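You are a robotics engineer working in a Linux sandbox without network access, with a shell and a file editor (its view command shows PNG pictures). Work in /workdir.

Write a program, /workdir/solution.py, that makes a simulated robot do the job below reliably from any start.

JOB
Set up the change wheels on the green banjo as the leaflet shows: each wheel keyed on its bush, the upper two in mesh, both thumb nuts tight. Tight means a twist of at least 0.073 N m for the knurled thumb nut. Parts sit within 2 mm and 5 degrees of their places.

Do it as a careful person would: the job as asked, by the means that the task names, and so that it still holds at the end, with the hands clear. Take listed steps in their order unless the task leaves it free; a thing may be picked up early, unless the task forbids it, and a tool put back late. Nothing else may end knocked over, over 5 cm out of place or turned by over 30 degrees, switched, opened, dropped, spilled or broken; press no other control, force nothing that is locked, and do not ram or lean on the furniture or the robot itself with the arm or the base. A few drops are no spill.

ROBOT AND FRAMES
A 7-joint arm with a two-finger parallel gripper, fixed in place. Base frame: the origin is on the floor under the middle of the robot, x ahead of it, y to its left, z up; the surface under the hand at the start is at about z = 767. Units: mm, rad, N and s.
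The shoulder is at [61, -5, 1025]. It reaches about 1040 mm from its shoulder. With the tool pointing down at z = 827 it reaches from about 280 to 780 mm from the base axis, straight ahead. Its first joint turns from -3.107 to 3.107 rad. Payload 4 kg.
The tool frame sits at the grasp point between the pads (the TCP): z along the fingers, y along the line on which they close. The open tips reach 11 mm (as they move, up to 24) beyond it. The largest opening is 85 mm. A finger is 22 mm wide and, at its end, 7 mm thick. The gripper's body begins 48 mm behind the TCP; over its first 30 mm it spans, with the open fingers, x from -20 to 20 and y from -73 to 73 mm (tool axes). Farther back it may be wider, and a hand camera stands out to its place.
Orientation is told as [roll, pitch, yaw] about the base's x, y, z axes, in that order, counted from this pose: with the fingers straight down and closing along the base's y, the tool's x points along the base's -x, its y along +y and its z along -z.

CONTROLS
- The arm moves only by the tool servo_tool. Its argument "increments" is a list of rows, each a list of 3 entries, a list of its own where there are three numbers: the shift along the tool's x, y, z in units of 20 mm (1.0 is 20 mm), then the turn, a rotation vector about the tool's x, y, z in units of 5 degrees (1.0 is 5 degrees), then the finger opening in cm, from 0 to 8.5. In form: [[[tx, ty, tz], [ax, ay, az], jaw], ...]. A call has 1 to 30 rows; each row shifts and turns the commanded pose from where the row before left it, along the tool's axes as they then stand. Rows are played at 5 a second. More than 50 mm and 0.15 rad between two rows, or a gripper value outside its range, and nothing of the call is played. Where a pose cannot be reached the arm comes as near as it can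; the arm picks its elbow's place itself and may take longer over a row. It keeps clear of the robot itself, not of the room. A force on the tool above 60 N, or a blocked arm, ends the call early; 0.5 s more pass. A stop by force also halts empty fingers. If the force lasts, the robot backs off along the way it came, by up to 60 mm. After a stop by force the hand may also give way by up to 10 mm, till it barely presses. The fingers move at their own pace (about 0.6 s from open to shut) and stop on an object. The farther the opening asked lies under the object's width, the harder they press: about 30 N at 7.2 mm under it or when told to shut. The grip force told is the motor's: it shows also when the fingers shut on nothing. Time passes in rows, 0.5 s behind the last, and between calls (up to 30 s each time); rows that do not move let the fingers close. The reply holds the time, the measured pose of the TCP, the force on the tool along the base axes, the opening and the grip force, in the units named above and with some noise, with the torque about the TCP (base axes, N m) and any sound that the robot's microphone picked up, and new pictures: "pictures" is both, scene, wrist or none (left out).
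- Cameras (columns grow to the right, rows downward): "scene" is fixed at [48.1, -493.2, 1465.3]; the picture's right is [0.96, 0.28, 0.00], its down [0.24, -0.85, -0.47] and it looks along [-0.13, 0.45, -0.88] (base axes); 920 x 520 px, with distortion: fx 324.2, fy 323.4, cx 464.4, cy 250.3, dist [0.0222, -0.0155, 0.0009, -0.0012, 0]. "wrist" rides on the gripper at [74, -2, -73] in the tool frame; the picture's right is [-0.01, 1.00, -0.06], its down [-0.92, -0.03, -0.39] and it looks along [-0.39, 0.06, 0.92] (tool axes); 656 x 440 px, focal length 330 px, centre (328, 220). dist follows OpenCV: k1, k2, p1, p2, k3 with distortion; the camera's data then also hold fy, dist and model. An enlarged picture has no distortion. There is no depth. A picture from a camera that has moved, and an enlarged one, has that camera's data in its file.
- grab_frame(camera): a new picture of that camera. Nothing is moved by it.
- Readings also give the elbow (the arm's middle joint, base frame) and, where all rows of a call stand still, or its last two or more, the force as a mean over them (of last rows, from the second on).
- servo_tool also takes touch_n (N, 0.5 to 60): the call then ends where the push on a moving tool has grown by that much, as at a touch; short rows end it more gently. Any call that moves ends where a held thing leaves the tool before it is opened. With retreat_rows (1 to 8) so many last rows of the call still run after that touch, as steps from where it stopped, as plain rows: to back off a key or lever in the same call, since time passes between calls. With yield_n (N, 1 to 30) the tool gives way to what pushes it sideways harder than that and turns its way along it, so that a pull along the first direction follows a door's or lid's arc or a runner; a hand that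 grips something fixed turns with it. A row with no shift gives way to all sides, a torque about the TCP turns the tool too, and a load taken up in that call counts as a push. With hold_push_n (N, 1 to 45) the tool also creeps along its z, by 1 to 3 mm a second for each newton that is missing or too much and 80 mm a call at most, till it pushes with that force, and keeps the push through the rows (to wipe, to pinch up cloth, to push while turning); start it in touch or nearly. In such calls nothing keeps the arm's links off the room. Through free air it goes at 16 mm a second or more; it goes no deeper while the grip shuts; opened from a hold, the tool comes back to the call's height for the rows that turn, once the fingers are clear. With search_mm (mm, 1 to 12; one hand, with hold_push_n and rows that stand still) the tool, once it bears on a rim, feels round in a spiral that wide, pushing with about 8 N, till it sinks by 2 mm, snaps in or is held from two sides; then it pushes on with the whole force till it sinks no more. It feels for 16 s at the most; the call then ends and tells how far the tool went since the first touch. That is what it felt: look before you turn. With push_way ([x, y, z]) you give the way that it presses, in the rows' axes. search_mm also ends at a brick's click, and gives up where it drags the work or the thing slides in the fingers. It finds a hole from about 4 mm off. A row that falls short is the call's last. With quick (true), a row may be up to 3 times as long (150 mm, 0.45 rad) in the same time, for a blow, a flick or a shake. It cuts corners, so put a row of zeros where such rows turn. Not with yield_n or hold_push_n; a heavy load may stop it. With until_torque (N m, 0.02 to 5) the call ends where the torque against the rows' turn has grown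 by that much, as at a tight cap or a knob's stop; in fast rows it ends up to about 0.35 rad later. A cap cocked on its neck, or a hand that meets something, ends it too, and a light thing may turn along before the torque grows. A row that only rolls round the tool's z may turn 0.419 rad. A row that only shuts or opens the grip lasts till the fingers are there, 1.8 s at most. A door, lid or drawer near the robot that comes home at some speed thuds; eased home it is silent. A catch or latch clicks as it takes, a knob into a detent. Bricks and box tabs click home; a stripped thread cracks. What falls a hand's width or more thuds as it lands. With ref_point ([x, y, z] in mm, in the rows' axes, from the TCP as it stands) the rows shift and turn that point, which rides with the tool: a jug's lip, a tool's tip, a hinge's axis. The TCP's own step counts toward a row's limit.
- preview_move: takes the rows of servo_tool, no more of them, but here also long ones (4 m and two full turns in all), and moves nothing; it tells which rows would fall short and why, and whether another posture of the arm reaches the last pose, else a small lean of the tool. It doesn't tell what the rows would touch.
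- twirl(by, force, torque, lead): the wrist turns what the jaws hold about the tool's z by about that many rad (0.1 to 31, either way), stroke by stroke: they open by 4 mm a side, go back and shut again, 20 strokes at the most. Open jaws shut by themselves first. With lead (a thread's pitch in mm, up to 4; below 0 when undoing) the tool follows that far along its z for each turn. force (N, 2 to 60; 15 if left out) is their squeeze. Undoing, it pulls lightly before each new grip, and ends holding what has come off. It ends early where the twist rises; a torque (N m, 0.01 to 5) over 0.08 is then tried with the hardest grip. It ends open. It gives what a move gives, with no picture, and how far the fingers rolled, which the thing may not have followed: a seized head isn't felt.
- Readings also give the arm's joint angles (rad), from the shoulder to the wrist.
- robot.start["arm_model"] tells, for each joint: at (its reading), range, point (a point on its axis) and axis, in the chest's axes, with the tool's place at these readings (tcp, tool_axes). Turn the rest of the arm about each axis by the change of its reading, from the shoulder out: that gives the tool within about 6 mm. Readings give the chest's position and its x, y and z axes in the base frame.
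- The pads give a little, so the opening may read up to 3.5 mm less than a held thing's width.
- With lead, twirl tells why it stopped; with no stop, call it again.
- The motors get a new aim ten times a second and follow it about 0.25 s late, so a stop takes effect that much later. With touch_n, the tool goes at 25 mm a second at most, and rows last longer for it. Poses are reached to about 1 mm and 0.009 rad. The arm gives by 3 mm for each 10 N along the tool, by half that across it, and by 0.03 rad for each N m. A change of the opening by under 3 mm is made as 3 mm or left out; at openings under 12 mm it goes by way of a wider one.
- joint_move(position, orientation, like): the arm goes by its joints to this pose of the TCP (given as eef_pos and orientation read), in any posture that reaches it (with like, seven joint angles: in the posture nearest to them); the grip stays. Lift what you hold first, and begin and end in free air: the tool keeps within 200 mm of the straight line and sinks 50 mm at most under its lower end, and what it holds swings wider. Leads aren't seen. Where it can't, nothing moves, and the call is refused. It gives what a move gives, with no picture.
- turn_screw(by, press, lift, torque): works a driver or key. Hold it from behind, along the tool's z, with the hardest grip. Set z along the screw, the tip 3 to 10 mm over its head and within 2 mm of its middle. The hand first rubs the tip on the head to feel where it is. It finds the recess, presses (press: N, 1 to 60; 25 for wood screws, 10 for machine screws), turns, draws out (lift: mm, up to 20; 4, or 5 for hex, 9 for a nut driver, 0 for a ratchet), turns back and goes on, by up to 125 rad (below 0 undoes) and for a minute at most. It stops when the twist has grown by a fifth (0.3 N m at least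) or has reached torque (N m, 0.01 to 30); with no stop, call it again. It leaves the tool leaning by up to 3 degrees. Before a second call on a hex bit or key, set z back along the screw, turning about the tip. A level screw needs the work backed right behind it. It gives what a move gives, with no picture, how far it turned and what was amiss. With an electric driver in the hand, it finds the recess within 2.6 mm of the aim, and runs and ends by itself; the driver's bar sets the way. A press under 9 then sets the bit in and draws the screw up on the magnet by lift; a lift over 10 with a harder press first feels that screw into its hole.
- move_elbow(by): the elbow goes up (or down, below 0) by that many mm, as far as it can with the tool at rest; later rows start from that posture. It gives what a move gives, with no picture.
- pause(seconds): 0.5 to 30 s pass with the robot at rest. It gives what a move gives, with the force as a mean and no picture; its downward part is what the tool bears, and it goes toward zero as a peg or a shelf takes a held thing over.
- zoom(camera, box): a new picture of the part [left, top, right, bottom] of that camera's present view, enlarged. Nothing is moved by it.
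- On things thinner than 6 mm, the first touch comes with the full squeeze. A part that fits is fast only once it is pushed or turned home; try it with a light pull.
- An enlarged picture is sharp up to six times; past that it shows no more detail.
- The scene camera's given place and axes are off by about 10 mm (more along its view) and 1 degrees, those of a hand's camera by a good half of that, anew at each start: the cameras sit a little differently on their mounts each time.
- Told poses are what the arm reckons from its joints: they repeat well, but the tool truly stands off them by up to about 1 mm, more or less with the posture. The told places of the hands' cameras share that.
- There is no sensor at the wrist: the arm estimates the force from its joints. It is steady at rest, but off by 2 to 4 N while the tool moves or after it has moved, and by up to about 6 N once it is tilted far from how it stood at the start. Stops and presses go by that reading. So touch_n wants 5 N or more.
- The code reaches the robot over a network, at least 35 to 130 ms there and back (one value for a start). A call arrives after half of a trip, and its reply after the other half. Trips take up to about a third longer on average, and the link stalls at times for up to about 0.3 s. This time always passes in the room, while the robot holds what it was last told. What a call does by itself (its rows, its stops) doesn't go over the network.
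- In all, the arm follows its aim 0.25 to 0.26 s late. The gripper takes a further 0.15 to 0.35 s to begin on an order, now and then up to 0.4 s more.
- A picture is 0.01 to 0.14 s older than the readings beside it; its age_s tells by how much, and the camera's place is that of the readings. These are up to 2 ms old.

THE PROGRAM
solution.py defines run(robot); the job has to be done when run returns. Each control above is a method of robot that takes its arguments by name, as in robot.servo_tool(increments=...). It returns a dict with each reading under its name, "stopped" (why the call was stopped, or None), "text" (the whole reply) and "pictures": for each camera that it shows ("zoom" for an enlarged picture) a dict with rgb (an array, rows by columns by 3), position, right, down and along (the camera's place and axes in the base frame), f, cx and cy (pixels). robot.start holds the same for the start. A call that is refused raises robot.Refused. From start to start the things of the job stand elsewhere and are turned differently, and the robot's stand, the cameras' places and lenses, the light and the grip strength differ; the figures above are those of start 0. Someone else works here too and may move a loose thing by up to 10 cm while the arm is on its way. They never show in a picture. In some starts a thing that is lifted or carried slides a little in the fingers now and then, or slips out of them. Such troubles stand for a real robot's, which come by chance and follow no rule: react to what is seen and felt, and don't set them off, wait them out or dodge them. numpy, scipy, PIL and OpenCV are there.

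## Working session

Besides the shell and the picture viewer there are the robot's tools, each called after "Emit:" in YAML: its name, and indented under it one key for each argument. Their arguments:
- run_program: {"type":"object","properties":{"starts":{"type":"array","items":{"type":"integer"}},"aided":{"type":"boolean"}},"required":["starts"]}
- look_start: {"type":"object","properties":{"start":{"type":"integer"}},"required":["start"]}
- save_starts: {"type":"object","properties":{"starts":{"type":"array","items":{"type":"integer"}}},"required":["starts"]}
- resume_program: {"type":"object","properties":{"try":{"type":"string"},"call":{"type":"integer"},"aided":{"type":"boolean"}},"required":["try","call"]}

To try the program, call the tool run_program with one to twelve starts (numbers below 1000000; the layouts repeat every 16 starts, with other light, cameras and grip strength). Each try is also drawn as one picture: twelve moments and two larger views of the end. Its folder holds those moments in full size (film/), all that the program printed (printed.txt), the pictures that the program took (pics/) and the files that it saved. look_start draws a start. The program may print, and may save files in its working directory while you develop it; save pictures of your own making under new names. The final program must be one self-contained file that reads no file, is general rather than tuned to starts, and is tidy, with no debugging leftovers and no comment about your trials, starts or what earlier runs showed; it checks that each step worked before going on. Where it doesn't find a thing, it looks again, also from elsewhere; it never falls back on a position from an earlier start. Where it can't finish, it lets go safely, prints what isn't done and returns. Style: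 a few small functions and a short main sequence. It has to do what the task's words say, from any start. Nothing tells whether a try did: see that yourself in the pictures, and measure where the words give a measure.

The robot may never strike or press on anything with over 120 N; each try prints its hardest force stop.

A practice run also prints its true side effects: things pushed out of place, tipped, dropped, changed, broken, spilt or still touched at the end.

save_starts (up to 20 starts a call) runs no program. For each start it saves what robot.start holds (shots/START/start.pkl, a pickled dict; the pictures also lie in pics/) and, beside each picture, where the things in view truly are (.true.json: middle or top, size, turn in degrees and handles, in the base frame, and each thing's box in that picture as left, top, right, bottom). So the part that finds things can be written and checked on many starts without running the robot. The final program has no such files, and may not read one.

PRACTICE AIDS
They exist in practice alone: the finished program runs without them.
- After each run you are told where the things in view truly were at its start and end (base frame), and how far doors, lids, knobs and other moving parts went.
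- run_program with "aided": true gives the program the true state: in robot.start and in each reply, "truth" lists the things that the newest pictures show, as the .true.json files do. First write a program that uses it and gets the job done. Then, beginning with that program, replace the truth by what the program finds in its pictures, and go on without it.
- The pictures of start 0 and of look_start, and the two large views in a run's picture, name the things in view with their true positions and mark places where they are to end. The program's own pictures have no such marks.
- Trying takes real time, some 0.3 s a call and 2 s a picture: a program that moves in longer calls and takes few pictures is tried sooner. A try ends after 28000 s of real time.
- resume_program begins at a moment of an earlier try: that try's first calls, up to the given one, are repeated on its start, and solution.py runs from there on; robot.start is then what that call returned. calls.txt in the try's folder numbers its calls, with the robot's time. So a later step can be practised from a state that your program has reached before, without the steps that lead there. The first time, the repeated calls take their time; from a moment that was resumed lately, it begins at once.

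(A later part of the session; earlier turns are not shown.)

```bash
cd /workdir && cat src/g_handle.py src/h_steps.py src/i_main.py
```

```text
# ---------------------------------------------------------------- picking up

LEANS = (0.0, 0.13, -0.13, 0.27, -0.27, -0.63, 0.98)


def open_for(part):
    return 2 * part.shape.radius * part.scale + 6


def square_grips(part):
    """Tool axes for which the pads meet the part's rim, clear of a key and each on two teeth."""
    if abs(part.axis[2]) < 0.5:
        return [tool_axes(angle_of(part.axis) + half) for half in (0, TAU / 2)]
    if part.shape is BUSH:
        angles = np.add.outer([0, TAU / 2], [-0.5, -0.25, 0, 0.25, 0.5]).ravel()
    else:
        count = part.shape.teeth or 24
        angles = TAU / 4 + (np.arange(count) + 0.5) * TAU / count
    upper_face = part.frame[:3, :3] * [1, np.sign(part.axis[2]), np.sign(part.axis[2])]
    return [upper_face @ tool_axes(angle) for angle in angles]


def off_the_ground(tool, part):
    """The pose, raised as far as the fingertips need to clear what the part lies on."""
    tips = apply(tool, grid([-11, 11], [0], [tip_reach(open_for(part) - 8)]))
    return shifted(tool, max(part.lowest + 2.2 - tips[:, 2].min(), 0) * UP)


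def grasp_pose(part, axes):
    height, depth = {BUSH: (21, 8), NUT: (11, 5)}.get(part.shape, (5, 4))
    tips = part.on_axis(height) + depth * axes[:, 2]
    return off_the_ground(pose(tips - tip_reach(open_for(part) - 8) * axes[:, 2], axes), part)


def unease(bench, tool, opening, obstacles):
    """A cost that grows as the pose leaves less room and lies farther round from the present one."""
    if not (within_reach(tool) and within_reach(bench.above(tool))):
        return np.inf
    gap, spin = room(tool, opening, obstacles), wrist_spin(tool) - wrist_spin(bench.hand.aim)
    return np.interp(gap, [-20, 0, 1.5, 4, 12], [60, 10, 4, 1, 0]) + 0.1 * abs(spin)


def best_seat(bench, held, seats, obstacles):
    """The cost of the handiest seat for a part that is held like this, and that seat."""
    return min(((unease(bench, seat.frame @ np.linalg.inv(held.frame), open_for(held), obstacles), seat)
                for seat in seats), key=lambda option: option[0])


def righting_lean(held):
    """The lean that sets the held part down most nearly upright, and the quarter turns then left."""
    upright = np.arctan2(held.axis[0], -held.axis[2])
    for quarters in (0, 1, -1, 2):
        lean = wrap(upright + quarters * TAU / 4)
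        if min(LEANS) - 0.2 < lean < max(LEANS) + 0.2:
            return np.clip(lean, min(LEANS), max(LEANS)), abs(quarters)


def is_square(held):
    return held.axis[2] < -np.cos(0.09)


def best_grasp(bench, part, seats):
    """The grasp that leaves room, and needs the fewest new grips on the way to a seat."""
    def cost(tool):
        held = part.carried(np.linalg.inv(tool))
        onward = 4 + 3 * righting_lean(held)[1]
        if is_square(held):
            onward = min(onward, best_seat(bench, held, seats, by_seat)[0])
        return unease(bench, tool, open_for(part), by_part) + onward + np.arccos(-tool[2, 2].clip(-1))

    by_part, by_seat = bench.obstacles(part), bench.obstacles(seats[0])
    grasp = min((grasp_pose(part, axes @ turn([0, lean, 0]))
                 for axes in square_grips(part) for lean in LEANS), key=cost)
    log("grasp", part.shape.name, "spin", wrist_spin(grasp), "lean", np.arcsin(grasp[2, 0]), "room", room(grasp, open_for(part), by_part), "cost", cost(grasp))  #D
    if cost(grasp) > 40:
        raise Setback(f"the fingers cannot get at the {part.shape.name}")
    return grasp


def look_again(hand, part, reach=4):
    """A part that is about where it is thought to be, measured from where the hand is."""
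    view = hand.look(part.centre, 2 * part.shape.radius + part.shape.height / 2 + 2 * reach)
    seen = locate([part], [view], reach)
    log("  again", seen.centre - part.centre, "key", np.degrees(wrap(seen.key - part.key)), "score", seen.score)  #D
    if seen.score < 0.8 * SURE:
        raise Setback(f"the {part.shape.name} is not where it was")
    return seen


def look_at_held(hand):
    """Measure how the held part sits in the fingers."""
    part = hand.held.carried(hand.tool)
    view = hand.look(part.centre, 2 * part.shape.radius + part.shape.height / 2 + 4)
    part = hand.held.carried(view.tool)
    swung = [part.moved(rotation=angle * view.tool[:3, 1]) for angle in np.linspace(-0.3, 0.3, 9)]
    slides = grid(np.arange(-6, 6.1, 0.6), [-1, 0, 1], np.arange(-4, 8, 1.0)) @ view.tool[:3, :3].T
    seen = polish(swung, [view], slides, True)
    if seen.shape.teeth:
        seen = refine(find_key(seen, [view]), [view], tilts=True, reaches=(0.4, 0.25))
    new = seen.carried(np.linalg.inv(view.tool)); log("  held", new.centre, new.centre - hand.held.centre, "tilt", np.degrees(new.axis[:2]), "key", np.degrees(wrap(seen.key - part.key)), "score", seen.score, "w", hand.width)  #D
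    if hand.width < 10 or seen.score < 0.6 * SURE:
        raise Setback(f"the {part.shape.name} is not in the fingers")
    hand.held = seen.carried(np.linalg.inv(view.tool))


def close_on(hand, part):
    hand.grip(0)
    if not 0.6 < hand.width / (2 * part.shape.radius * part.scale) < 1.1:
        raise Setback(f"the fingers have missed the {part.shape.name}")
    hand.held = part.carried(np.linalg.inv(hand.tool))


def let_go(hand):
    hand.grip(hand.width + 7)
    hand.held = None


def pick_up(bench, part, seats):
    hand = bench.hand
    grasp = best_grasp(bench, part, seats)
    for _ in range(3):
        hand.jaw = open_for(part)
        bench.travel(grasp)
        part = look_again(hand, part)
        grasp = best_grasp(bench, part, seats)
        if np.linalg.norm(grasp[:3, :3] - hand.aim[:3, :3]) < 0.5:
            break
    hand.move(bench.above(grasp), rest=0)
    if not hand.feel(grasp, 5.0) and hand.tool[2, 3] > grasp[2, 3] + 2:
        raise Setback(f"the fingers met something beside the {part.shape.name}")
    close_on(hand, part)
    bench.relief.forget(part)
    hand.move(bench.above(grasp))
    look_at_held(hand)


def free_spot(bench):
    """A place on the bare bench near the banjo, with room to turn a part over."""
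    spots = np.r_[bench.middle[:2], bench.table] + square(160, 10)
    free = KDTree(bench.relief.tops()[:, :2]).query(spots[:, :2], 12)[0][:, -1]
    merit = np.minimum(free, 70) - 0.12 * abs(apart(spots, SHOULDER) - 470)
    return spots[np.argmax(merit - 100 * (apart(spots, bench.middle) > 190))]


def set_down(bench):
    """Put the held part on the bare bench, as nearly upright as the hand can lean."""
    hand, spot = bench.hand, free_spot(bench)
    options = []
    for spin in (1.2, 1.6, 2.0, -2.0, -1.6, -1.2):
        tool = pose(spot, tool_axes(bearing(spot) + spin, righting_lean(hand.held)[0]))
        part = hand.held.carried(tool)
        shift = spot - [*part.centre[:2], part.lowest]
        options.append(off_the_ground(shifted(tool, shift), part.moved(shift)))
    obstacles = bench.obstacles(part.moved(shift))
    tool = min(options, key=lambda tool: unease(bench, tool, open_for(part), obstacles))
    log("set down", spot, wrist_spin(tool), righting_lean(hand.held), room(tool, open_for(part), obstacles))  #D
    bench.travel(tool)
    hand.feel(tool, 5.0)
    part = hand.held.carried(hand.tool)
    let_go(hand)
    hand.move(hand.aim, rest=6)
    hand.move(bench.above(tool))
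    return part


def fetch(bench, seats):
    """Get a loose part squarely into the fingers; return the seat that suits that grip."""
    hand, shape = bench.hand, seats[0].shape
    part = bench.find(shape)
    for _ in range(6):
        pick_up(bench, part, seats)
        cost, seat = best_seat(bench, hand.held, seats, bench.obstacles(seats[0]))
        if is_square(hand.held) and cost < 5:
            return seat
        part = bench.examine(shape, set_down(bench).centre)
        if part.score < 0.8 * SURE:
            break
    raise Setback(f"the {shape.name} could not be gripped squarely")


# ---------------------------------------------------------------- fitting

def look_down_at(bench, part, axes):
    """Measure a part on the banjo from nearly straight above, past whatever the hand holds."""
    hand = bench.hand
    bench.travel(pose(part.centre + (hand.mount[0, 3] - 35) * heading(tool_yaw(axes)), axes))
    seen = look_again(hand, part, 2)
    if abs(seen.foot[2] - part.foot[2]) > 3.5:
        raise Setback(f"the {part.shape.name} is not down on its seat")
    sight = seen.on_axis(part.shape.height) - (hand.tool @ hand.mount)[:3, 3]
    return seen.moved(sight / sight[2] * (part.foot[2] - seen.foot[2]))


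def bring_over(bench, seat, height):
    """Line the held part up with its seat, that high above it; return the tool's pose at the seat."""
    hand = bench.hand
    tool = seat.frame @ np.linalg.inv(hand.held.frame)
    hand.move(shifted(tool, (hand.aim[2, 3] - tool[2, 3]) * UP), rest=0)
    if not hand.feel(shifted(tool, height * UP), 5.0):
        raise Setback(f"the {seat.shape.name} met something above its seat")
    look_at_held(hand)
    tool = seat.frame @ np.linalg.inv(hand.held.frame)
    hand.move(shifted(tool, height * UP))
    log('  over', hand.tool[:3, 3] - hand.aim[:3, 3], np.degrees(turn_vector(hand.aim[:3, :3].T @ hand.tool[:3, :3])))  #D
    return tool


def slide_home(hand, tool):
    """Press the held part onto its seat, feeling for the way in where it lands on a rim."""
    hand.feel(shifted(tool, -2 * UP), 2.0)
    log("slide", hand.tool[:3, 3] - tool[:3, 3], hand.reply["ft_force"])  #D
    if hand.tool[2, 3] > tool[2, 3] + 3:
        hand.play([hand.aim] * 3, hold_push_n=8, search_mm=2)
        log("search", hand.tool[:3, 3] - tool[:3, 3])  #D
    if hand.tool[2, 3] > tool[2, 3] + 3:
        raise Setback(f"the {hand.held.shape.name} would not slide on")


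def seat_on(base, shape, height, key):
    return Part(shape, base.scale, pose(base.on_axis(height), turn(key * UP)))


def confirm(bench, index, seat):
    """See that the part sits in its seat."""
    bench.fitted[index].append(look_down_at(bench, seat, tool_axes(tool_yaw(bench.hand.aim))))


def fit_bush(bench, index):
    hand = bench.hand
    seat = fetch(bench, turned_copies(seat_on(bench.stud(index), BUSH, 0, 0), 12))
    stud = look_down_at(bench, bench.stud(index), seat.frame[:3, :3] @ hand.held.frame[:3, :3].T)
    seat = seat_on(stud, BUSH, 0, seat.key)
    slide_home(hand, bring_over(bench, seat, STUD.height * bench.scale + 3))
    let_go(hand)
    confirm(bench, index, seat)


def meshing_key(mate, bush):
    """The angle nearest to the bush's key at which the 36 tooth wheel meshes with its mate."""
    line = angle_of(bush.foot - mate.foot)
    key = line + TAU / 2 + (TAU / 2 - (mate.key - line) * mate.shape.teeth) / 36
    return bush.key + wrap(key - bush.key, TAU / 36)


def line_up_teeth(bench):
    """Turn the upper wheel on stud A till a wheel keyed on stud B will drop into mesh with it."""
    hand = bench.hand
    for _ in range(4):
        mate, obstacles = bench.fitted[0][-1], bench.obstacles(bench.fitted[0][-1])
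        hand.jaw = open_for(mate)
        axes = min(square_grips(mate),
                   key=lambda axes: unease(bench, grasp_pose(mate, axes), hand.jaw, obstacles))
        bush = bench.fitted[1][0] = look_down_at(bench, bench.fitted[1][0], axes)
        mate = bench.fitted[0][-1] = look_down_at(bench, mate, axes)
        miss = meshing_key(mate, bush) - bush.key
        log("mesh miss", np.degrees(miss))  #D
        if abs(miss) < 0.015:
            return
        grasp = grasp_pose(mate, axes)
        hand.move(bench.above(grasp), rest=0)
        hand.feel(grasp, 5.0)
        hand.grip(0)
        hand.move(grasp_pose(mate, turn(1.5 * miss * UP) @ axes))
        let_go(hand)
    raise Setback("the teeth could not be lined up")


def fit_wheel(bench, index, teeth):
    hand, height = bench.hand, 2.5 + 10 * (len(bench.fitted[index]) - 1)
    if teeth == 36:
        line_up_teeth(bench)
    bush = bench.fitted[index][0]
    seat = fetch(bench, [seat_on(bush, WHEELS[teeth], height, bush.key)])
    axes = seat.frame[:3, :3] @ hand.held.frame[:3, :3].T
    mate = look_down_at(bench, bench.fitted[0][-1], axes) if teeth == 36 else None
    bush = look_down_at(bench, bush, axes)
    seat = seat_on(bush, seat.shape, height, meshing_key(mate, bush) if mate else bush.key)
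    slide_home(hand, bring_over(bench, seat, (BUSH.height - height) * bench.scale + 3))
    let_go(hand)
    confirm(bench, index, seat)


def fit_nut(bench, index):
    hand = bench.hand
    seat = fetch(bench, turned_copies(seat_on(bench.stud(index), NUT, STUD.height - 1, 0), 12))
    bush = look_down_at(bench, bench.fitted[index][-1], seat.frame[:3, :3] @ hand.held.frame[:3, :3].T)
    seat = seat_on(bush, NUT, STUD.height - 1 - 12.5, seat.key)
    tool = bring_over(bench, seat, 4)
    hand.feel(shifted(tool, -4 * UP), 1.5, 6)
    log("nut on", hand.tool[:3, 3] - tool[:3, 3], hand.reply["ft_force"])  #D
    for _ in range(4):
        hand.read(hand.robot.twirl(by=25, force=15, torque=0.1, lead=1.25 * bench.scale))
        log("twirl", hand.tool[:3, 3] - tool[:3, 3], brief(hand.reply))  #D
        hand.aim, hand.jaw = hand.tool, hand.width
        hand.look(seat.centre, 60)
        if hand.reply["stopped"]:
            break
    hand.move(bench.above(hand.aim))


# ---------------------------------------------------------------- the job

def recover(bench):
    """Back away upward, lay down what is still in the fingers and see how things lie now."""
    hand = bench.hand
    hand.move(bench.above(hand.aim))
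    if hand.held and hand.width > 10:
        set_down(bench)
    hand.held, hand.jaw = None, 85
    bench.relief = Relief(bench.sweep(), bench.table)


def persist(step, bench, *details):
    for attempt in range(5):
        try:
            return step(bench, *details)
        except Setback as trouble:
            log("SETBACK", trouble)  #D
            if attempt == 4:
                raise
            recover(bench)
```

```bash
cd /workdir && cat build.py devhead.py dev.py ed.py x3.py
```

```text
import glob,sys,re
F=sorted(glob.glob('src/*.py')); S=[open(f).read() for f in F]
if 'final' in sys.argv:
    out=''.join(l for l in ''.join(S).splitlines(True) if not l.rstrip().endswith('#D'))
else:
    out=S[0]+open('devhead.py').read()+''.join(S[1:])+''.join(open(f).read() for f in sys.argv[1:])
compile(out,'solution.py','exec'); open('solution.py','w').write(out.rstrip()+'\n'); print(len(out.splitlines()),'lines')


import pickle, time as _time
np.set_printoptions(precision=2, suppress=True, linewidth=200)
SHOTS = []


def log(*a):
    print(*[round(float(x), 2) if isinstance(x, (float, np.floating)) else x for x in a])


def brief(reply):
    keep = [l for l in reply["text"].split("\n") if not l.startswith(("chest", "elbow", "orientation", "t:", "truth", "picture", "eef_pos", "width", "finger", "joint"))]
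    return " | ".join(keep).split("; the commanded")[0][:500]


def record(picture, hand):
    SHOTS.append(dict({k: v for k, v in picture.items() if k != "rgb"}, tool=hand.tool, width=hand.width))


def dump(hand, **more):
    pickle.dump(dict(shots=SHOTS, mount=hand.mount, told_mount=hand.told_mount, **more), open("D.pkl", "wb"))


class Counted:
    def __init__(self, robot):
        self.robot, self.n = robot, 0

    def __getattr__(self, name):
        thing = getattr(self.robot, name)
        if name in ("start", "Refused"):
            return thing
        self.n += 1
        return thing


def keep(bench, n):
    flat = lambda p: (p.shape.name, float(p.scale), p.frame.tolist())
    open(f"state{n}.txt", "w").write(repr(dict(mount=bench.hand.mount.tolist(), told=bench.hand.told_mount.tolist(), middle=bench.middle.tolist(), table=float(bench.table),
        banjo=flat(bench.banjo), fitted=[[flat(p) for p in f] for f in bench.fitted], leaflet=bench.leaflet.round(1).tolist())))


def revive(robot, S):
    shapes = {s.name: s for s in (BANJO, BUSH, NUT, *WHEELS.values())}
    part = lambda t: Part(shapes[t[0]], t[1], np.array(t[2]))
    robot.start = dict(robot.start, pictures=robot.grab_frame(camera="wrist")["pictures"])
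    hand = Hand(robot); hand.mount = np.array(S["mount"]); hand.told_mount = np.array(S["told"])
    b = Bench.__new__(Bench)
    b.hand, b.middle, b.table, b.banjo, b.leaflet = hand, np.array(S["middle"]), S["table"], part(S["banjo"]), np.array(S["leaflet"])
    b.scale, b.fitted = b.banjo.scale, tuple([part(t) for t in f] for f in S["fitted"])
    return b


import glob,types,numpy as np
from data import *
_F=sorted(glob.glob('src/*.py')); _src=''.join(open(f).read() for f in _F[:1]+['devhead.py']+_F[1:])
open('my/all.py','w').write(_src)
exec(compile(_src,'my/all.py','exec'))
np.set_printoptions(precision=2,suppress=True,linewidth=200)
def views_of(s,tags):
    D,T=load(s,['start']+tags); d=D[0]
    h=types.SimpleNamespace(width=85,mount_doubt=6)
    h.told_mount=np.linalg.inv(pose(d['pos'],d['axes']))@told_camera(d); h.mount=h.told_mount.copy()
    if os.path.exists(f'my/mount{s}.npy') and 'spin' not in tags: h.mount=np.load(f'my/mount{s}.npy'); h.mount_doubt=1.5
    V={}
    for d in D[1:]:
        h.tool=told_camera(d)@np.linalg.inv(h.told_mount); v=View(d,h); v.d=d; V.setdefault(d['tag'],[]).append(v)
    return h,V,T
def sheet(ims,cols,name='my/a.png'):
    ims=list(ims)
    while len(ims)%cols: ims.append(ims[0]*0)
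    cv2.imwrite(name,np.vstack([np.hstack(ims[i:i+cols]) for i in range(0,len(ims),cols)])[...,::-1])
def named(T,n): return [t for t in T if n in t['name']]
def draw(part,v,size=None,marks=True,im=None):
    im=v.rgb.copy() if im is None else im
    e=outline(part,v,marks); p,n=project(part,v,e)
    for a in p: cv2.circle(im,(int(a[0]*16),int(a[1]*16)),28,(255,0,255),-1,cv2.LINE_AA,4)
    return im if size is None else cv2.resize(im,size,interpolation=cv2.INTER_AREA)
NAMES={'keyed bush':BUSH,'knurled thumb nut':NUT,'thirty tooth wheel':WHEELS[30],'thirty-six tooth wheel':WHEELS[36],'twenty tooth wheel':WHEELS[20],'twenty-four tooth wheel':WHEELS[24]}
def replay(run):
    R=glob.glob(f'runs/{run}')[0]; D=pickle.load(open(R+'/D.pkl','rb'))
    F=sorted((f for f in glob.glob(R+'/pics/*.png') if 'scene' not in f),key=lambda f:int(os.path.basename(f).split('_')[0]))
    F=[f for f in F if not os.path.basename(f).startswith('000')]
    h=types.SimpleNamespace(mount=D['mount'],told_mount=D['told_mount']); V=[]
    for d,f in zip(D['shots'],F):
        h.tool,h.width=d['tool'],d['width']; d['rgb']=cv2.imread(f)[...,::-1].copy(); v=View(d,h); v.file=f; V.append(v)
    return h,V,D
def fake_bench(run,n,views,h):
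    S=eval(open(f'runs/{run}/state{n}.txt').read())
    shapes={s.name:s for s in (BANJO,BUSH,NUT,*WHEELS.values())}
    part=lambda t: Part(shapes[t[0]],t[1],np.array(t[2]))
    b=Bench.__new__(Bench); h.aim=views[-1].tool; h.jaw=85
    b.hand,b.middle,b.table,b.banjo,b.leaflet=h,np.array(S['middle']),S['table'],part(S['banjo']),np.array(S['leaflet'])
    b.scale,b.fitted=b.banjo.scale,tuple([part(t) for t in f] for f in S['fitted'])
    if len(views)>1: b.relief=Relief(views,b.table)
    return b
def call(v): return int(os.path.basename(v.file).split('_')[0])
def by_call(V,a,b=None): return [v for v in V if a<=call(v)<=(b or a)]
def relief_im(r): return cv2.applyColorMap((r.heights*6).clip(0,255).astype(np.uint8),cv2.COLORMAP_TURBO)[...,::-1].copy()
def sub(p,*pairs):
    s=open(p).read()
    for a,b in pairs:
        if isinstance(a,tuple):
            i=s.index(a[0]); j=s.index(a[1],i) if a[1] else len(s); s=s[:i]+b+s[j:]
        else:
            assert a in s,(p,a); s=s.replace(a,b)
    open(p,'w').write(s)
def run(robot):
    robot = Counted(robot)
    hand = Hand(robot)
    start = hand.tool[:3, 3]
    try:
        hand.unwind(polar(bearing(start), 420, start[2]))
        bench = Bench(hand, start)
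        for step, *details in ((fit_bush, 0), (fit_bush, 1), (fit_wheel, 0, 30), (fit_wheel, 1, 20), (fit_wheel, 0, 24), (fit_wheel, 1, 36), (fit_nut, 0), (fit_nut, 1)):
            log("=====", step.__name__, details, hand.reply["t"], _time.process_time(), 'call', robot.n); keep(bench, robot.n)
            persist(step, bench, *details)
    finally:
        dump(hand, **(dict(table=bench.table, scale=bench.scale, banjo=bench.banjo.frame, leaflet=bench.leaflet) if 'bench' in dir() else {}))
```

```bash
cd /workdir && cat x4.py x5.py t8.py t9.py t10.py t11.py t12.py; ls runs | tr '\n' ' '; ls my | head -50
```

```text
S={'mount': [[-0.06615398530528376, -0.906825397309349, -0.41635506297724667, 81.4529996555888], [0.9974161699501766, -0.07133763134005566, -0.0030417838812183385, 7.458834387088299], [-0.026898421765698653, -0.41550401354106076, 0.9091087195828114, -67.98750121591206], [0.0, 0.0, 0.0, 1.0]], 'told': [[-0.06303259041471453, -0.9060965298071946, -0.41842103276578746, 84.45975688563757], [0.9976118753383347, -0.06859329957062413, -0.0016827389621880437, -0.10493320193279487], [-0.027130955190377806, -0.4175510482867628, 0.9081634256722726, -78.93160619068965], [0.0, 0.0, 0.0, 1.0]], 'middle': [392.020751953125, -503.32122802734375, 710.7030497306757], 'table': 684.5607697406343, 'banjo': ('banjo', 0.9597523718116385, [[0.5169887196982096, 0.8559922100725018, 0.0, 390.64821687659514], [-0.8559922100725019, 0.5169887196982097, 0.0, -495.6900280690832], [0.0, 0.0, 0.9999999999999999, 704.235693362773], [0.0, 0.0, 0.0, 1.0]]), 'fitted': [[('bush', 0.9597523718116385, [[0.002409069513533048, 0.9999970981878291, 0.0, 390.7239837510254], [-0.9999970981878291, 0.0024090695135330483, 0.0, -496.0112618468204], [0.0, 0.0, 0.9999999999999998, 704.235693362773], [0.0, 0.0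, 0.0, 1.0]]), ('30 tooth wheel', 0.9597523718116385, [[0.009331277444630533, 0.9999564626828767, 0.0, 390.99400050754326], [-0.9999564626828767, 0.009331277444630531, 0.0, -496.32069509183725], [0.0, 0.0, 0.9999999999999999, 706.6350742923021], [0.0, 0.0, 0.0, 1.0]]), ('24 tooth wheel', 0.9597523718116385, [[-0.07783234109114377, 0.9969664621642357, 0.0, 390.3846744464184], [-0.9969664621642356, -0.0778323410911438, 0.0, -496.0091818252377], [0.0, 0.0, 0.9999999999999998, 716.2325980104184], [0.0, 0.0, 0.0, 1.0]])], [('bush', 0.9597523718116385, [[0.4957379355403466, -0.868472163783155, 0.0, 413.344728079414], [0.8684721637831548, 0.4957379355403465, 0.0, -533.1853560007029], [0.0, 0.0, 0.9999999999999998, 704.235693362773], [0.0, 0.0, 0.0, 1.0]]), ('20 tooth wheel', 0.9597523718116385, [[0.5123320783987773, -0.8587874250613996, 0.0, 413.1645894315087], [0.8587874250613997, 0.5123320783987773, 0.0, -533.1863094125918], [0.0, 0.0, 1.0, 706.6350742923021], [0.0, 0.0, 0.0, 1.0]]), ('36 tooth wheel', 0.9597523718116385, [[0.49119367479594217, -0.8710503853626713, 0.0, 413.152677336713], [0.8710503853626713, 0.49119367479594217, 0.0, -533.5622985276021], [0.0, 0.0, 0.9999999999999999, 716.2325980104184], [0.0, 0.0, 0.0, 1.0]])]], 'leaflet': [[716.2, -441.5, 688.8], [712.8, -449.6, 696.0], [709.5, -457.7, 703.1], [706.1, -465.8, 710.2], [702.7, -474.0, 717.3], [699.4, -482.1, 724.5], [696.0, -490.2, 731.6], [692.7, -498.3, 738.7], [689.3, -506.4, 745.9], [685.9, -514.5, 753.0], [682.6, -522.7, 760.1], [679.2, -530.8, 767.2], [675.8, -538.9, 774.4], [672.5, -547.0, 781.5], [669.1, -555.1, 788.6], [665.7, -563.2, 795.7], [662.4, -571.4, 802.9], [659.0, -579.5, 810.0], [655.6, -587.6, 817.1], [652.3, -595.7, 824.3], [648.9, -603.8, 831.4], [645.5, -611.9, 838.5], [642.2, -620.0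, 845.6], [638.8, -628.2, 852.8], [635.4, -636.3, 859.9], [632.1, -644.4, 867.0], [628.7, -652.5, 874.1], [625.3, -660.6, 881.3], [622.0, -668.7, 888.4], [618.6, -676.9, 895.5], [615.2, -685.0, 902.7], [611.9, -693.1, 909.8], [608.5, -701.2, 916.9], [605.1, -709.3, 924.0], [601.8, -717.4, 931.2], [598.4, -725.6, 938.3]]}
def tr(robot):
    r = robot.grab_frame(camera="wrist")
    return [{k: v for k, v in t.items() if k not in ("box", "size")} for t in r["truth"] if "nut" in t["name"] and "board" not in t["name"] or "banjo" in t["name"]]
def run(robot):
    robot = Counted(robot)
    b = revive(robot, S); hand = b.hand
    z0 = hand.tool[:3, 3].copy()
    print(tr(robot))
    def tw(**k):
        r = robot.twirl(**k); hand.read(r)
        print(k, hand.tool[:3, 3] - z0, np.array(r["joint angles"]), r["width"], r["stopped"], {q: r[q] for q in r if q not in ("text", "pictures", "truth", "eef_pos", "orientation", "joint angles", "elbow", "chest position", "chest axes", "stopped", "width", "ft_force", "mean force")})
        print("    ", [(t["centre"], t["yaw"], t["foot_top_z"]) for t in tr(robot)])
        return r
    for i in range(9):
        r = tw(by=12, force=15, torque=0.06, lead=1.25 * b.scale)
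        if i == 0: print(r["text"])
        if r["stopped"]: break
    print(r["text"])
    for t in (0.06, 0.08, 0.1, 0.12, 0.15, 0.2, 0.3, 0.5):
        r = tw(by=0.4, force=30, torque=t)
    print(r["text"])
NAMES={'keyed bush':BUSH,'knurled thumb nut':NUT,'thirty tooth wheel':WHEELS[30],'thirty-six tooth wheel':WHEELS[36],'twenty tooth wheel':WHEELS[20],'twenty-four tooth wheel':WHEELS[24],'twenty-seven tooth wheel':WHEELS[27],'thirty-three tooth wheel':WHEELS[33]}
class Spy(Counted):
    T = []
    def grab_frame(self, **k):
        r = self.robot.grab_frame(**k); self.n += 1
        for t in r["truth"]:
            if t["name"] in NAMES and not any(u["name"] == t["name"] and np.linalg.norm(np.subtract(u["centre"], t["centre"])) < 8 for u in self.T): self.T.append(t)
        return r
def run(robot):
    robot = Spy(robot)
    hand = Hand(robot)
    start = hand.tool[:3, 3]
    rng = np.random.default_rng(int(abs(start.sum() * 10))); E = {}
    try:
        hand.unwind(polar(bearing(start), 420, start[2]))
        bench = Bench(hand, start); keep(bench, 0)
        E["before"] = list(robot.T)
        for t in list(robot.T):
            try:
                shape = NAMES[t["name"]]
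                part = bench.examine(shape, np.array(t["centre"]))
                if part.score < 0.45: continue
                pick_up(bench, part, turned_copies(seat_on(bench.stud(0), shape, 0, 0), 4))
                goal = part.centre + rng.uniform(0.2, 1.1) * (bench.middle - part.centre) + rng.normal(0, 20, 3)
                lean = 1.25 if shape.teeth in (27,) else 0
                tool = pose(goal, tool_axes(bearing(goal) + (1.8 if lean else rng.uniform(1, 5)), lean))
                if lean: hand.move(shifted(bench.above(tool), 30 * UP))
                else:
                    P = path(hand.aim, bench.above(tool)); hand.play(P[:-4]) if len(P) > 4 else None
                    hand.jaw = hand.width + 10; hand.play(P[-4:])
                let_go(hand); hand.move(hand.aim, rest=6)
            except Setback as e:
                log("SETBACK", e); hand.jaw = 85; hand.move(bench.above(hand.aim))
        hand.jaw = 85; hand.held = None; robot.T = []
        n = len(SHOTS); bench.sweep(); E["sweep"] = (n, len(SHOTS)); E["after"] = list(robot.T); E["close"] = []
        for t in list(robot.T):
            shape, place = NAMES[t["name"]], np.array(t["centre"]); n = len(SHOTS)
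            yaw = bearing(place) + 0.8
            for side in (-55, 55, 0):
                bench.travel(pose(place + turn(yaw * UP) @ [10 - abs(side) / 2, side, 0], tool_axes(yaw)))
                hand.look(place, 2 * shape.radius + 30)
            E["close"].append((t, n)); print(t["name"], t["centre"], t["tilt"])
    finally:
        dump(hand, **E)
import sys,time
from dev import *
NAMES.update({'twenty-seven tooth wheel':WHEELS[27],'thirty-three tooth wheel':WHEELS[33]})
rng=np.random.default_rng(0); ims=[]
for s in sys.argv[2:]:
    h,V,D=replay(f'024_start{s}'); b=fake_bench(f'024_start{s}',0,V[:1],h)
    for t,i in D['close']:
        if sys.argv[1]=='odd' and t['tilt']<3: continue
        if sys.argv[1]=='small' and 'wheel' in t['name']: continue
        sh=NAMES[t['name']]; c=np.array(t['centre']); t0=time.time()
        p=recognise(sh,b.scale,c+rng.uniform(-5,5,3),V[i:i+2])
        print(s,sh.name,t['tilt'],'->',round(np.degrees(p.tilt)),p.centre-c,'%.2f'%p.score,'%.1fs'%(time.time()-t0),flush=True)
        if p.score<.6: ims+=[draw(p,v,(328,220)) for v in V[i:i+2]]
if ims: sheet(ims,4,f'my/a{sys.argv[2]}.png')
import sys,time
from dev import *
NAMES.update({'twenty-seven tooth wheel':WHEELS[27],'thirty-three tooth wheel':WHEELS[33]})
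rng=np.random.default_rng(0)
near={20:[24],24:[20,30],27:[24,30],30:[24,36],33:[30,36],36:[30]}
for s in sys.argv[1:]:
    h,V,D=replay(f'024_start{s}'); b=fake_bench(f'024_start{s}',0,V[:1],h)
    for t,i in D['close']:
        sh=NAMES[t['name']]; c=np.array(t['centre']); out=[]
        for o in ([sh]+[WHEELS[k] for k in near[sh.teeth]]+([NUT,BUSH] if sh.teeth==20 else []) if sh.teeth else [NUT if sh is BUSH else BUSH,WHEELS[20]]):
            p=recognise(o,b.scale,c+rng.uniform(-5,5,3),V[i:i+2])
            m=search([replace(p,shape=replace(o,edges=NO_EDGES))],V[i:i+2],.15).score if o.teeth else 0
            out.append('%s %.2f/%.2f'%(o.name[:5],p.score,m))
        print(s,sh.name,t['tilt'],out,flush=True)
import sys,time
from dev import *
for s in sys.argv[1:]:
    h,V,D=replay(f'024_start{s}')
    z=[i for i,v in enumerate(V) if 'zoom' in v.file][0]
    for tag,sw in (('before',V[z-32:z]),('after',V[slice(*D['sweep'])])):
        t0=time.time(); b=fake_bench(f'024_start{s}',0,sw,h); out=['%.0fs'%(time.time()-t0)]
        for n,sh in NAMES.items():
            t0=time.time(); C=b.relief.candidates(resting_poses(sh,b.scale,b.table))
            r=[]
            for t in D[tag]:
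                if t['name']==n:
                    k=[j for j,c in enumerate(C) if np.abs(c.centre-t['centre']).max()<10]
                    r.append('%d(%.2f)'%(k[0],C[k[0]].score) if k else 'none')
            f=[c.score for c in C if not any(t['name']==n and np.abs(c.centre-t['centre']).max()<10 for t in D[tag])][0]
            out.append('%s %s f%.2f %.0fs'%(sh.name[:4],' '.join(r),f,time.time()-t0))
        print(s,tag,' | '.join(out),flush=True)
import sys,time
from dev import *
for s in sys.argv[1:]:
    h,V,D=replay(f'024_start{s}')
    sw=V[slice(*D['sweep'])]; b=fake_bench(f'024_start{s}',0,sw,h); r=b.relief
    size=r.heights.shape[::-1]; tex=[texture(v) for v in sw]; Hs=np.arange(0,64,1.5)
    M=np.array([r.match(tex,size,hh) for hh in Hs])
    plan=sum(v.plan_view(v.rgb*v.clear[...,None],r.corner+16*UP,size,1.25) for v in sw)/np.maximum(sum(v.plan_view(v.clear,r.corner+16*UP,size,1.25) for v in sw),1)[...,None]
    pickle.dump((M,r.heights,plan,r.corner,D['after'],b.middle),open(f'my/M{s}.pkl','wb'))
from dev import *
A={}
for run in ('015_start9','015_start15','015_start4','017_start1'):
    h,V,D=replay(run); g=Part(BANJO,D['scale'],D['banjo'])
    for k in range(4):
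        pair=V[-8:] if run[:3]=='015' else V[38:46]
        pair=pair[2*k:2*k+2]; p=refine(g,pair); o=[]
        for nm,r,z,x in (('colA',10.9,-.1,0),('colB',10.9,-.1,45.4),('tipA',3.1,36,0),('tipB',3.1,36,45.4),('hole',13,-3,-48)):
            sh=Shape('c',((r,-1,0),),100,circle(r,0),NO_EDGES,1); c=Part(sh,p.scale,pose(p.place(np.array([x,0,z]))))
            q=refine(c,pair,scales=True,marks=False,reaches=(.5,.4,.3,.25)); l=apply(np.linalg.inv(p.frame),q.foot)/p.scale
            A.setdefault(nm,{}).setdefault(run,[]).append([*l,r*q.scale/p.scale])
for nm in A: print(nm,*[np.median(x,0) for x in A[nm].values()])
002_start0 003_start0 006_start0 007_start0 008_start12 008_start18 009_start1 009_start18 009_start3 009_start32 009_start4 009_start5 009_start6 009_start7 010_start10 010_start11 010_start12 010_start13 010_start14 010_start15 010_start48 010_start8 010_start9 011_start15 011_start4 011_start9 012_start15 012_start4 012_start9 013_start15 013_start4 013_start9 014_start15 015_start15 015_start4 015_start9 016_start1 017_start1 018_start1 019_start1 020_start5 021_start5 021_start6 022_start6 023_start6 024_start13 024_start2 024_start32 024_start7 M.pkl
M13.pkl
M2.pkl
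M32.pkl
M7.pkl
a.png
a13.png
a2.png
all.py
cal0.npy
mount1.npy
mount10.npy
mount11.npy
mount12.npy
mount13.npy
mount14.npy
mount15.npy
mount18.npy
mount3.npy
mount32.npy
mount4.npy
mount48.npy
mount5.npy
mount6.npy
mount7.npy
mount8.npy
mount9.npy
o1
o2
w_a.png
w_b.png
w_c.png
```

```bash
cd /workdir && ls runs/021_start6 runs/021_start6/film | head -50; cat runs/021_start6/printed.txt | cut -c1-220 | head -150
```

```text
runs/021_start6:
D.pkl
calls.txt
film
film.png
green12.png
green44.png
green6.png
pics
printed.txt
solution.py
state121.txt
state140.txt
state174.txt
state195.txt
state216.txt
state316.txt
state350.txt
state373.txt

runs/021_start6/film:
00_0s.png
01_44s.png
02_82s.png
03_118s.png
04_196s.png
05_293s.png
06_472s.png
07_715s.png
08_1002s.png
09_1172s.png
10_1370s.png
11_1593s.png
facing -1.5 708.79 [-5.32  6.55  1.94]
facing -0.99 705.7 [-4.57  6.53  2.87]
level 702.21 [-3.01  7.56 10.94]
green [ 396.32 -507.82  702.21] 2.09 0.57 [ 390.88 -495.66  704.21]
pair 0.9603 0.70 [ 390.3  -495.67  704.48] -59.0
pair 0.9589 0.81 [ 390.7  -495.67  704.23] -58.89
pair 0.9600 0.79 [ 391.01 -495.59  704.14] -58.8
pair 0.9595 0.69 [ 390.52 -495.84  704.39] -58.84
banjo 0.9590 0.9598 0.68 [ 390.65 -495.69  704.24] 684.56
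leaflet 276 158 [-0.61  0.65  0.45] [298.38  70.92   5.45]
===== fit_bush [0] 165.5 20.22 call 121
examine bush [ 113.82 -680.66  707.35] [ 0.3  -1.37 -0.96] tilt 0.0 score 0.8
grasp bush spin 5.48 lean 0.0 room 20.31 cost 0.02
  again [ 0.21 -0.15 -0.05] key 0.23 score 0.79
grasp bush spin 5.48 lean 0.0 room 20.26 cost 0.02
  held [-0.02  0.33 24.85] [-0.3   0.89 -0.4 ] tilt [0.62 0.04] key -0.0 score 0.81 w 14.8
  again [ 0.31 -0.4  -0.88] key 0.0 score 0.94
  held [-0.04  0.35 24.9 ] [-0.02  0.01  0.05] tilt [0.55 0.22] key -0.0 score 0.82 w 14.8
  over [0.24 0.14 0.22] [-0.18 -0.15 -0.07]
slide [ 0.14 -0.16  0.09] [-1.3, -1.6, 5.6]
  again [-0.25  0.02  0.7 ] key 0.14 score 0.68
===== fit_bush [1] 223.1 44.31 call 140
examine bush [ 206.32 -703.16  707.35] [ 0.3  -2.37 -1.02] tilt 0.0 score 0.75
grasp bush spin 3.62 lean 0.13 room 5.3 cost 5.16
  again [-0.62  1.03  0.03] key -0.1 score 0.7
grasp bush spin 3.87 lean 0.13 room 6.09 cost 4.89
  held [-1.17  0.24 23.88] [ 0.55  0.02 -0.54] tilt [8.25 0.24] key 0.0 score 0.67 w 14.8
set down [ 242.02 -433.32  684.56] 4.29 (np.float64(0.1445626666644051), 0) 49.31
examine bush [ 242.79 -434.37  695.69] [ 0.02  0.3  -0.29] tilt 0.0 score 0.71
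grasp bush spin 4.79 lean 0.0 room 56.98 cost 0.09
  again [-0.5   0.01  0.16] key -0.02 score 0.77
grasp bush spin 4.79 lean 0.0 room 57.49 cost 0.09
  held [ 0.35  0.33 24.91] [0.24 0.   0.17] tilt [0.63 0.14] key -0.01 score 0.81 w 14.8
  again [-0.06 -0.42 -1.08] key 0.0 score 0.91
  held [ 0.26  0.33 25.05] [-0.09  0.    0.15] tilt [0.56 0.12] key 0.01 score 0.83 w 14.8
  over [ 0.31 -0.13 -0.13] [-0.17 -0.05  0.03]
slide [ 0.31 -0.23  0.14] [-1.4, -1.2, 5.0]
  again [-0.13  0.05  0.29] key -0.39 score 0.69
===== fit_wheel [0, 30] 307.2 70.31 call 174
examine 30 tooth wheel [ 501.32 -455.66  700.88] [ 0.57 -0.85 -1.46] tilt 0.0 score 0.34
examine 30 tooth wheel [ 510.07 -351.91  697.17] [ 0.28 -1.45  3.56] tilt 0.0 score 0.85
grasp 30 tooth wheel spin 4.34 lean 0.0 room 10.29 cost 1.44
  again [-0.4   0.02 -0.44] key 0.04 score 0.89
grasp 30 tooth wheel spin 4.34 lean 0.0 room 10.68 cost 1.16
  held [-0.36  0.32 18.55] [-0.59  0.03  0.14] tilt [ 0.17 -0.02] key 0.0 score 0.83 w 45.5
  again [0.04 0.26 0.36] key 0.37 score 0.66
  held [-0.45  0.28 18.63] [-0.1  -0.04  0.08] tilt [0.24 0.02] key -0.01 score 0.86 w 45.5
  over [ 0.02 -0.53 -0.42] [-0.09 -0.07 -0.03]
slide [ 0.42 -0.53  0.34] [-1.8, -0.5, 4.6]
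  again [ 0.41 -0.63  0.39] key 0.02 score 0.73
===== fit_wheel [1, 20] 346.0 78.93 call 195
examine 20 tooth wheel [ 501.32 -455.66  700.88] [ 0.45 -0.39 -0.31] tilt 0.43 score 0.89
grasp 20 tooth wheel spin 1.01 lean 0.0 room 5.06 cost 2.06
  again [-0.17  1.05  0.23] key -0.01 score 0.97
grasp 20 tooth wheel spin 1.01 lean 0.0 room 5.01 cost 1.53
  held [-0.02  0.47 21.83] [0.18 0.03 0.33] tilt [ 0.34 -0.51] key 0.12 score 0.82 w 31.2
  again [-0.31  0.71 -1.19] key -0.63 score 0.69
  held [-0.31  0.33 22.16] [-0.3  -0.14  0.33] tilt [ 0.51 -0.52] key 0.01 score 0.67 w 31.2
  over [ 0.31 -0.12 -0.35] [-0.01  0.12 -0.27]
slide [ 0.31 -0.22  0.11] [-1.9, 0.6, 3.3]
  again [ 0.33 -0.46  0.73] key 0.2 score 0.69
===== fit_wheel [0, 24] 390.5 86.12 call 216
examine 24 tooth wheel [ 151.32 -615.66  700.88] [ 0.26 -0.79 -0.29] tilt 0.08 score 0.9
grasp 24 tooth wheel spin 1.62 lean 0.0 room 11.8 cost 4.11
  again [-0.11  0.23  0.38] key 0.03 score 0.92
grasp 24 tooth wheel spin 1.62 lean 0.0 room 11.75 cost 4.03
  held [-0.05  0.4  21.8 ] [0.03 0.37 0.46] tilt [ 0.11 -0.02] key -0.05 score 0.85 w 37.2
set down [ 242.02 -433.32  684.56] 1.6 (np.float64(0.0019575837377678873), 0) 53.33
examine 24 tooth wheel [ 242.22 -433.29  689.1 ] [-0.01 -0.01  0.02] tilt 0.38 score 0.89
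grasp 24 tooth wheel spin 0.55 lean -0.01 room 45.15 cost 0.3
  again [ 0.21  0.1  -0.06] key 0.01 score 0.93
grasp 24 tooth wheel spin 0.55 lean -0.01 room 45.28 cost 0.3
  held [ 0.15  0.43 19.73] [-0.05 -0.16 -0.1 ] tilt [-0.09 -0.17] key 0.08 score 0.84 w 37.2
  again [-0.72  0.52 -3.23] key 1.48 score 0.39
SETBACK the bush is not where it was
set down [ 242.02 -433.32  684.56] 4.28 (np.float64(-0.0015873342792147582), 0) 43.87
examine 24 tooth wheel [ 241.43 -432.6   689.36] [ 0.4   0.13 -0.16] tilt 0.27 score 0.89
grasp 24 tooth wheel spin 3.24 lean 0.0 room 9.45 cost 0.73
  again [-0.31 -0.94  0.52] key -0.0 score 0.92
grasp 24 tooth wheel spin 3.24 lean 0.0 room 9.27 cost 0.43
  held [-0.3   0.31 21.61] [ 0.16 -0.09  0.63] tilt [0.52 0.14] key 0.07 score 0.85 w 37.2
  again [0.03 0.08 0.92] key -0.62 score 0.47
  held [-0.4   0.29 21.71] [-0.1  -0.02  0.1 ] tilt [0.59 0.21] key 0.02 score 0.85 w 37.2
  over [ 0.04 -0.67 -0.2 ] [-0.02 -0.08  0.15]
slide [-0.16 -0.67  0.06] [-2.0, 1.5, 5.4]
  again [-0.22 -0.86  0.74] key -0.09 score 0.83
===== fit_wheel [1, 36] 552.6 105.18 call 316
  again [0.06 0.14 0.71] key 0.53 score 0.48
  again [-0.09 -0.13  0.84] key -0.0 score 0.83
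mesh miss -1.97
  again [ 0.1  -0.45  0.87] key 0.14 score 0.49
  again [-0.24  0.08  0.81] key -3.89 score 0.85
mesh miss 0.53
examine 36 tooth wheel [ 631.43 -372.6   700.88] [-1.04  0.43 -0.35] tilt 0.0 score 0.82
grasp 36 tooth wheel spin 1.18 lean 0.0 room 4.14 cost 1.93
  again [-0.24  0.15 -0.06] key -0.04 score 0.87
grasp 36 tooth wheel spin 1.18 lean 0.0 room 4.05 cost 1.87
  held [-0.15  0.36 17.76] [-0.16  0.63  0.02] tilt [ 0.07 -0.04] key 0.05 score 0.84 w 54.3
  again [-0.13 -0.07  0.77] key 0.01 score 0.85
  again [-0.19  0.02  0.65] key -0.18 score 0.46
  held [-0.27  0.27 17.87] [-0.11 -0.09  0.12] tilt [ 0.18 -0.01] key 0.07 score 0.88 w 54.3
  over [ 0.14 -0.27 -0.36] [-0.01 -0.01  0.11]
slide [ 0.14 -0.57  0.2 ] [-2.7, 1.3, 2.9]
  again [-0.09 -0.67  0.43] key -0.17 score 0.89
===== fit_nut [0] 604.7 112.32 call 350
examine thumb nut [ 225.18 -578.85  703.76] [ 0.78  0.53 -0.19] tilt 0.0 score 0.68
grasp thumb nut spin 0.67 lean 0.0 room 3.32 cost 1.84
  again [-0.1   0.2   0.43] key 0.81 score 0.71
grasp thumb nut spin 0.68 lean 0.0 room 2.18 cost 3.2
  held [-0.16  0.45 21.73] [-0.34  0.39  0.42] tilt [-0.1  -0.02] key 0.01 score 0.79 w 22.9
  again [0.08 0.24 0.72] key -0.0 score 0.92
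  held [-0.06  0.44 21.62] [ 0.1  -0.01 -0.11] tilt [-0.09  0.01] key 0.0 score 0.74 w 22.9
  over [ 0.1  -0.44 -0.34] [-0.11 -0.02 -0.1 ]
nut on [ 0.3  -0.14 -2.34] [-1.5, -0.1, 1.5]
twirl [ 0.3   0.16 -6.74] ft_force: [-1.6, 0.5, 1.5] | mean force: [-1.19, 0.29, 1.27] | ft_torque: [-0.27, -0.18, 0.08] | strokes: 6
twirl [ 0.6   0.16 -9.84] ft_force: [-1.9, 0.9, 0.4] | mean force: [-1.62, 0.55, 0.11] | ft_torque: [0.02, -0.3, -0.09] | strokes: 6
   ! ft_force: [-1.3, 0.1, 1.4] | mean force: [-1.34, 0.08, 1.48] | ft_torque: [-0.03, -0.23, 0.03] | strokes: 4 | stopped: the twist at the wrist rose to the torque asked for
twirl [ -0.2   -0.04 -11.14] ft_force: [-1.3, 0.1, 1.4] | mean force: [-1.34, 0.08, 1.48] | ft_torque: [-0.03, -0.23, 0.03] | strokes: 4 | stopped: the twist at the wrist rose to the torque asked for
===== fit_nut [1] 827.2 127.48 call 373
examine thumb nut [ 213.93 -742.6   703.76] [ 0.35 -0.21 -0.12] tilt 0.0 score 0.72
grasp thumb nut spin 0.46 lean -0.63 room 0.68 cost 11.94
  again [ 1.39 -0.14 -0.03] key 0.56 score 0.75
grasp thumb nut spin 3.61 lean 0.98 room 0.31 cost 14.04
   ! ft_force: [-0.9, 0.0, 1.4] | ft_torque: [-0.12, 0.04, -0.03] | out of reach, approached as far as the arm can: row 12 (row 12: joint 4 at its end (1 is at the shoulder); short by 1.0 mm and 0.052 rad)
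  again [-1.03 -0.14 -0.16] key -0.36 score 0.63
grasp thumb nut spin 3.6 lean 0.98 room 0.72 cost 12.1
SETBACK the fingers have missed the thumb nut
   ! ft_force: [-0.7, -1.9, 0.5] | ft_torque: [0.25, 0.03, 0.26] | out of reach, approached as far as the arm can: row 10 (row 10: joint 4 at its end (1 is at the shoulder); short by 8.0 mm and 0.07 rad)
   ! ft_force: [0.5, -0.5, -0.1] | ft_torque: [0.06, 0.16, 0.07] | out of reach, approached as far as the arm can: row 1 (row 1: joint 4 at its end (1 is at the shoulder); short by 25.0 mm and 0.017 rad)
   ! ft_force: [-2.6, -0.1, 4.3] | ft_torque: [-0.12, -0.24, 0.09] | stops so far: 1, the hardest at 68 N | stopped in row 16: the force on the tool passed its limit at 68 N (the readings are from after the stop)
SETBACK a move was stopped
examine thumb nut [ 214.9  -743.12  703.76] [-0.45  0.28  0.4 ] tilt 0.0 score 0.74
grasp thumb nut spin 3.61 lean 0.98 room 1.39 cost 9.71
  again [ 0.51 -0.56 -1.06] key 0.78 score 0.75
grasp thumb nut spin 3.62 lean 0.98 room 1.38 cost 9.45
  held [-5.44  0.11 25.98] [-0.38  0.52  2.51] tilt [42.24  0.38] key 0.37 score 0.73 w 22.9
set down [ 232.02 -443.32  684.56] 4.31 (np.float64(0.82901903340231), 0) 25.06
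examine thumb nut [ 231.8  -443.37  692.2 ] [-1.18 -0.84  0.18] tilt 0.0 score 0.68
grasp thumb nut spin 5.51 lean 0.0 room 46.37 cost 0.02
  again [ 0.12 -0.02  0.28] key -1.39 score 0.7
grasp thumb nut spin 5.48 lean 0.0 room 46.08 cost 0.02
  held [ 0.42  0.45 22.15] [0.42 0.49 0.41] tilt [-0.11 -0.  ] key 0.0 score 0.79 w 22.4
  again [ 1.18  0.81 -0.87] key -145.56 score 0.04
SETBACK the 36 tooth wheel is not where it was
set down [ 232.02 -443.32  684.56] 5.08 (np.float64(-0.0019999999999997797), 0) 38.06
   ! ft_force: [-0.5, -0.1, 1.3] | ft_torque: [-0.03, -0.16, 0.04] | out of reach, approached as far as the arm can: row 25 (row 25: joint 7 at its end (1 is at the shoulder); short by 6.0 mm and 0.087 rad) | stops so fa
   ! ft_force: [-1.1, 0.9, 1.2] | ft_torque: [-0.14, -0.24, 0.16] | out of reach, approached as far as the arm can: row 1 (row 1: joint 7 at its end (1 is at the shoulder); short by 8.0 mm and 0.122 rad) | stops so far: 
   ! ft_force: [-2.0, -0.6, -0.1] | ft_torque: [-0.07, -0.4, 0.02] | out of reach, approached as far as the arm can: row 1 (row 1: joint 7 at its end (1 is at the shoulder); short by 33.0 mm and 0.017 rad) | stops so far
   ! ft_force: [-1.8, 0.6, 1.1] | ft_torque: [-0.03, -0.34, 0.01] | out of reach, approached as far as the arm can: row 1 (row 1: joint 7 at its end (1 is at the shoulder); short by 35.0 mm and 0.017 rad) | stops so far:
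   ! ft_force: [-2.1, 0.0, 1.1] | ft_torque: [0.1, -0.33, -0.04] | out of reach, approached as far as the arm can: row 3 (row 3: joint 7 at its end (1 is at the shoulder); short by 25.0 mm and 0.0 rad) | stops so far: 1,
```

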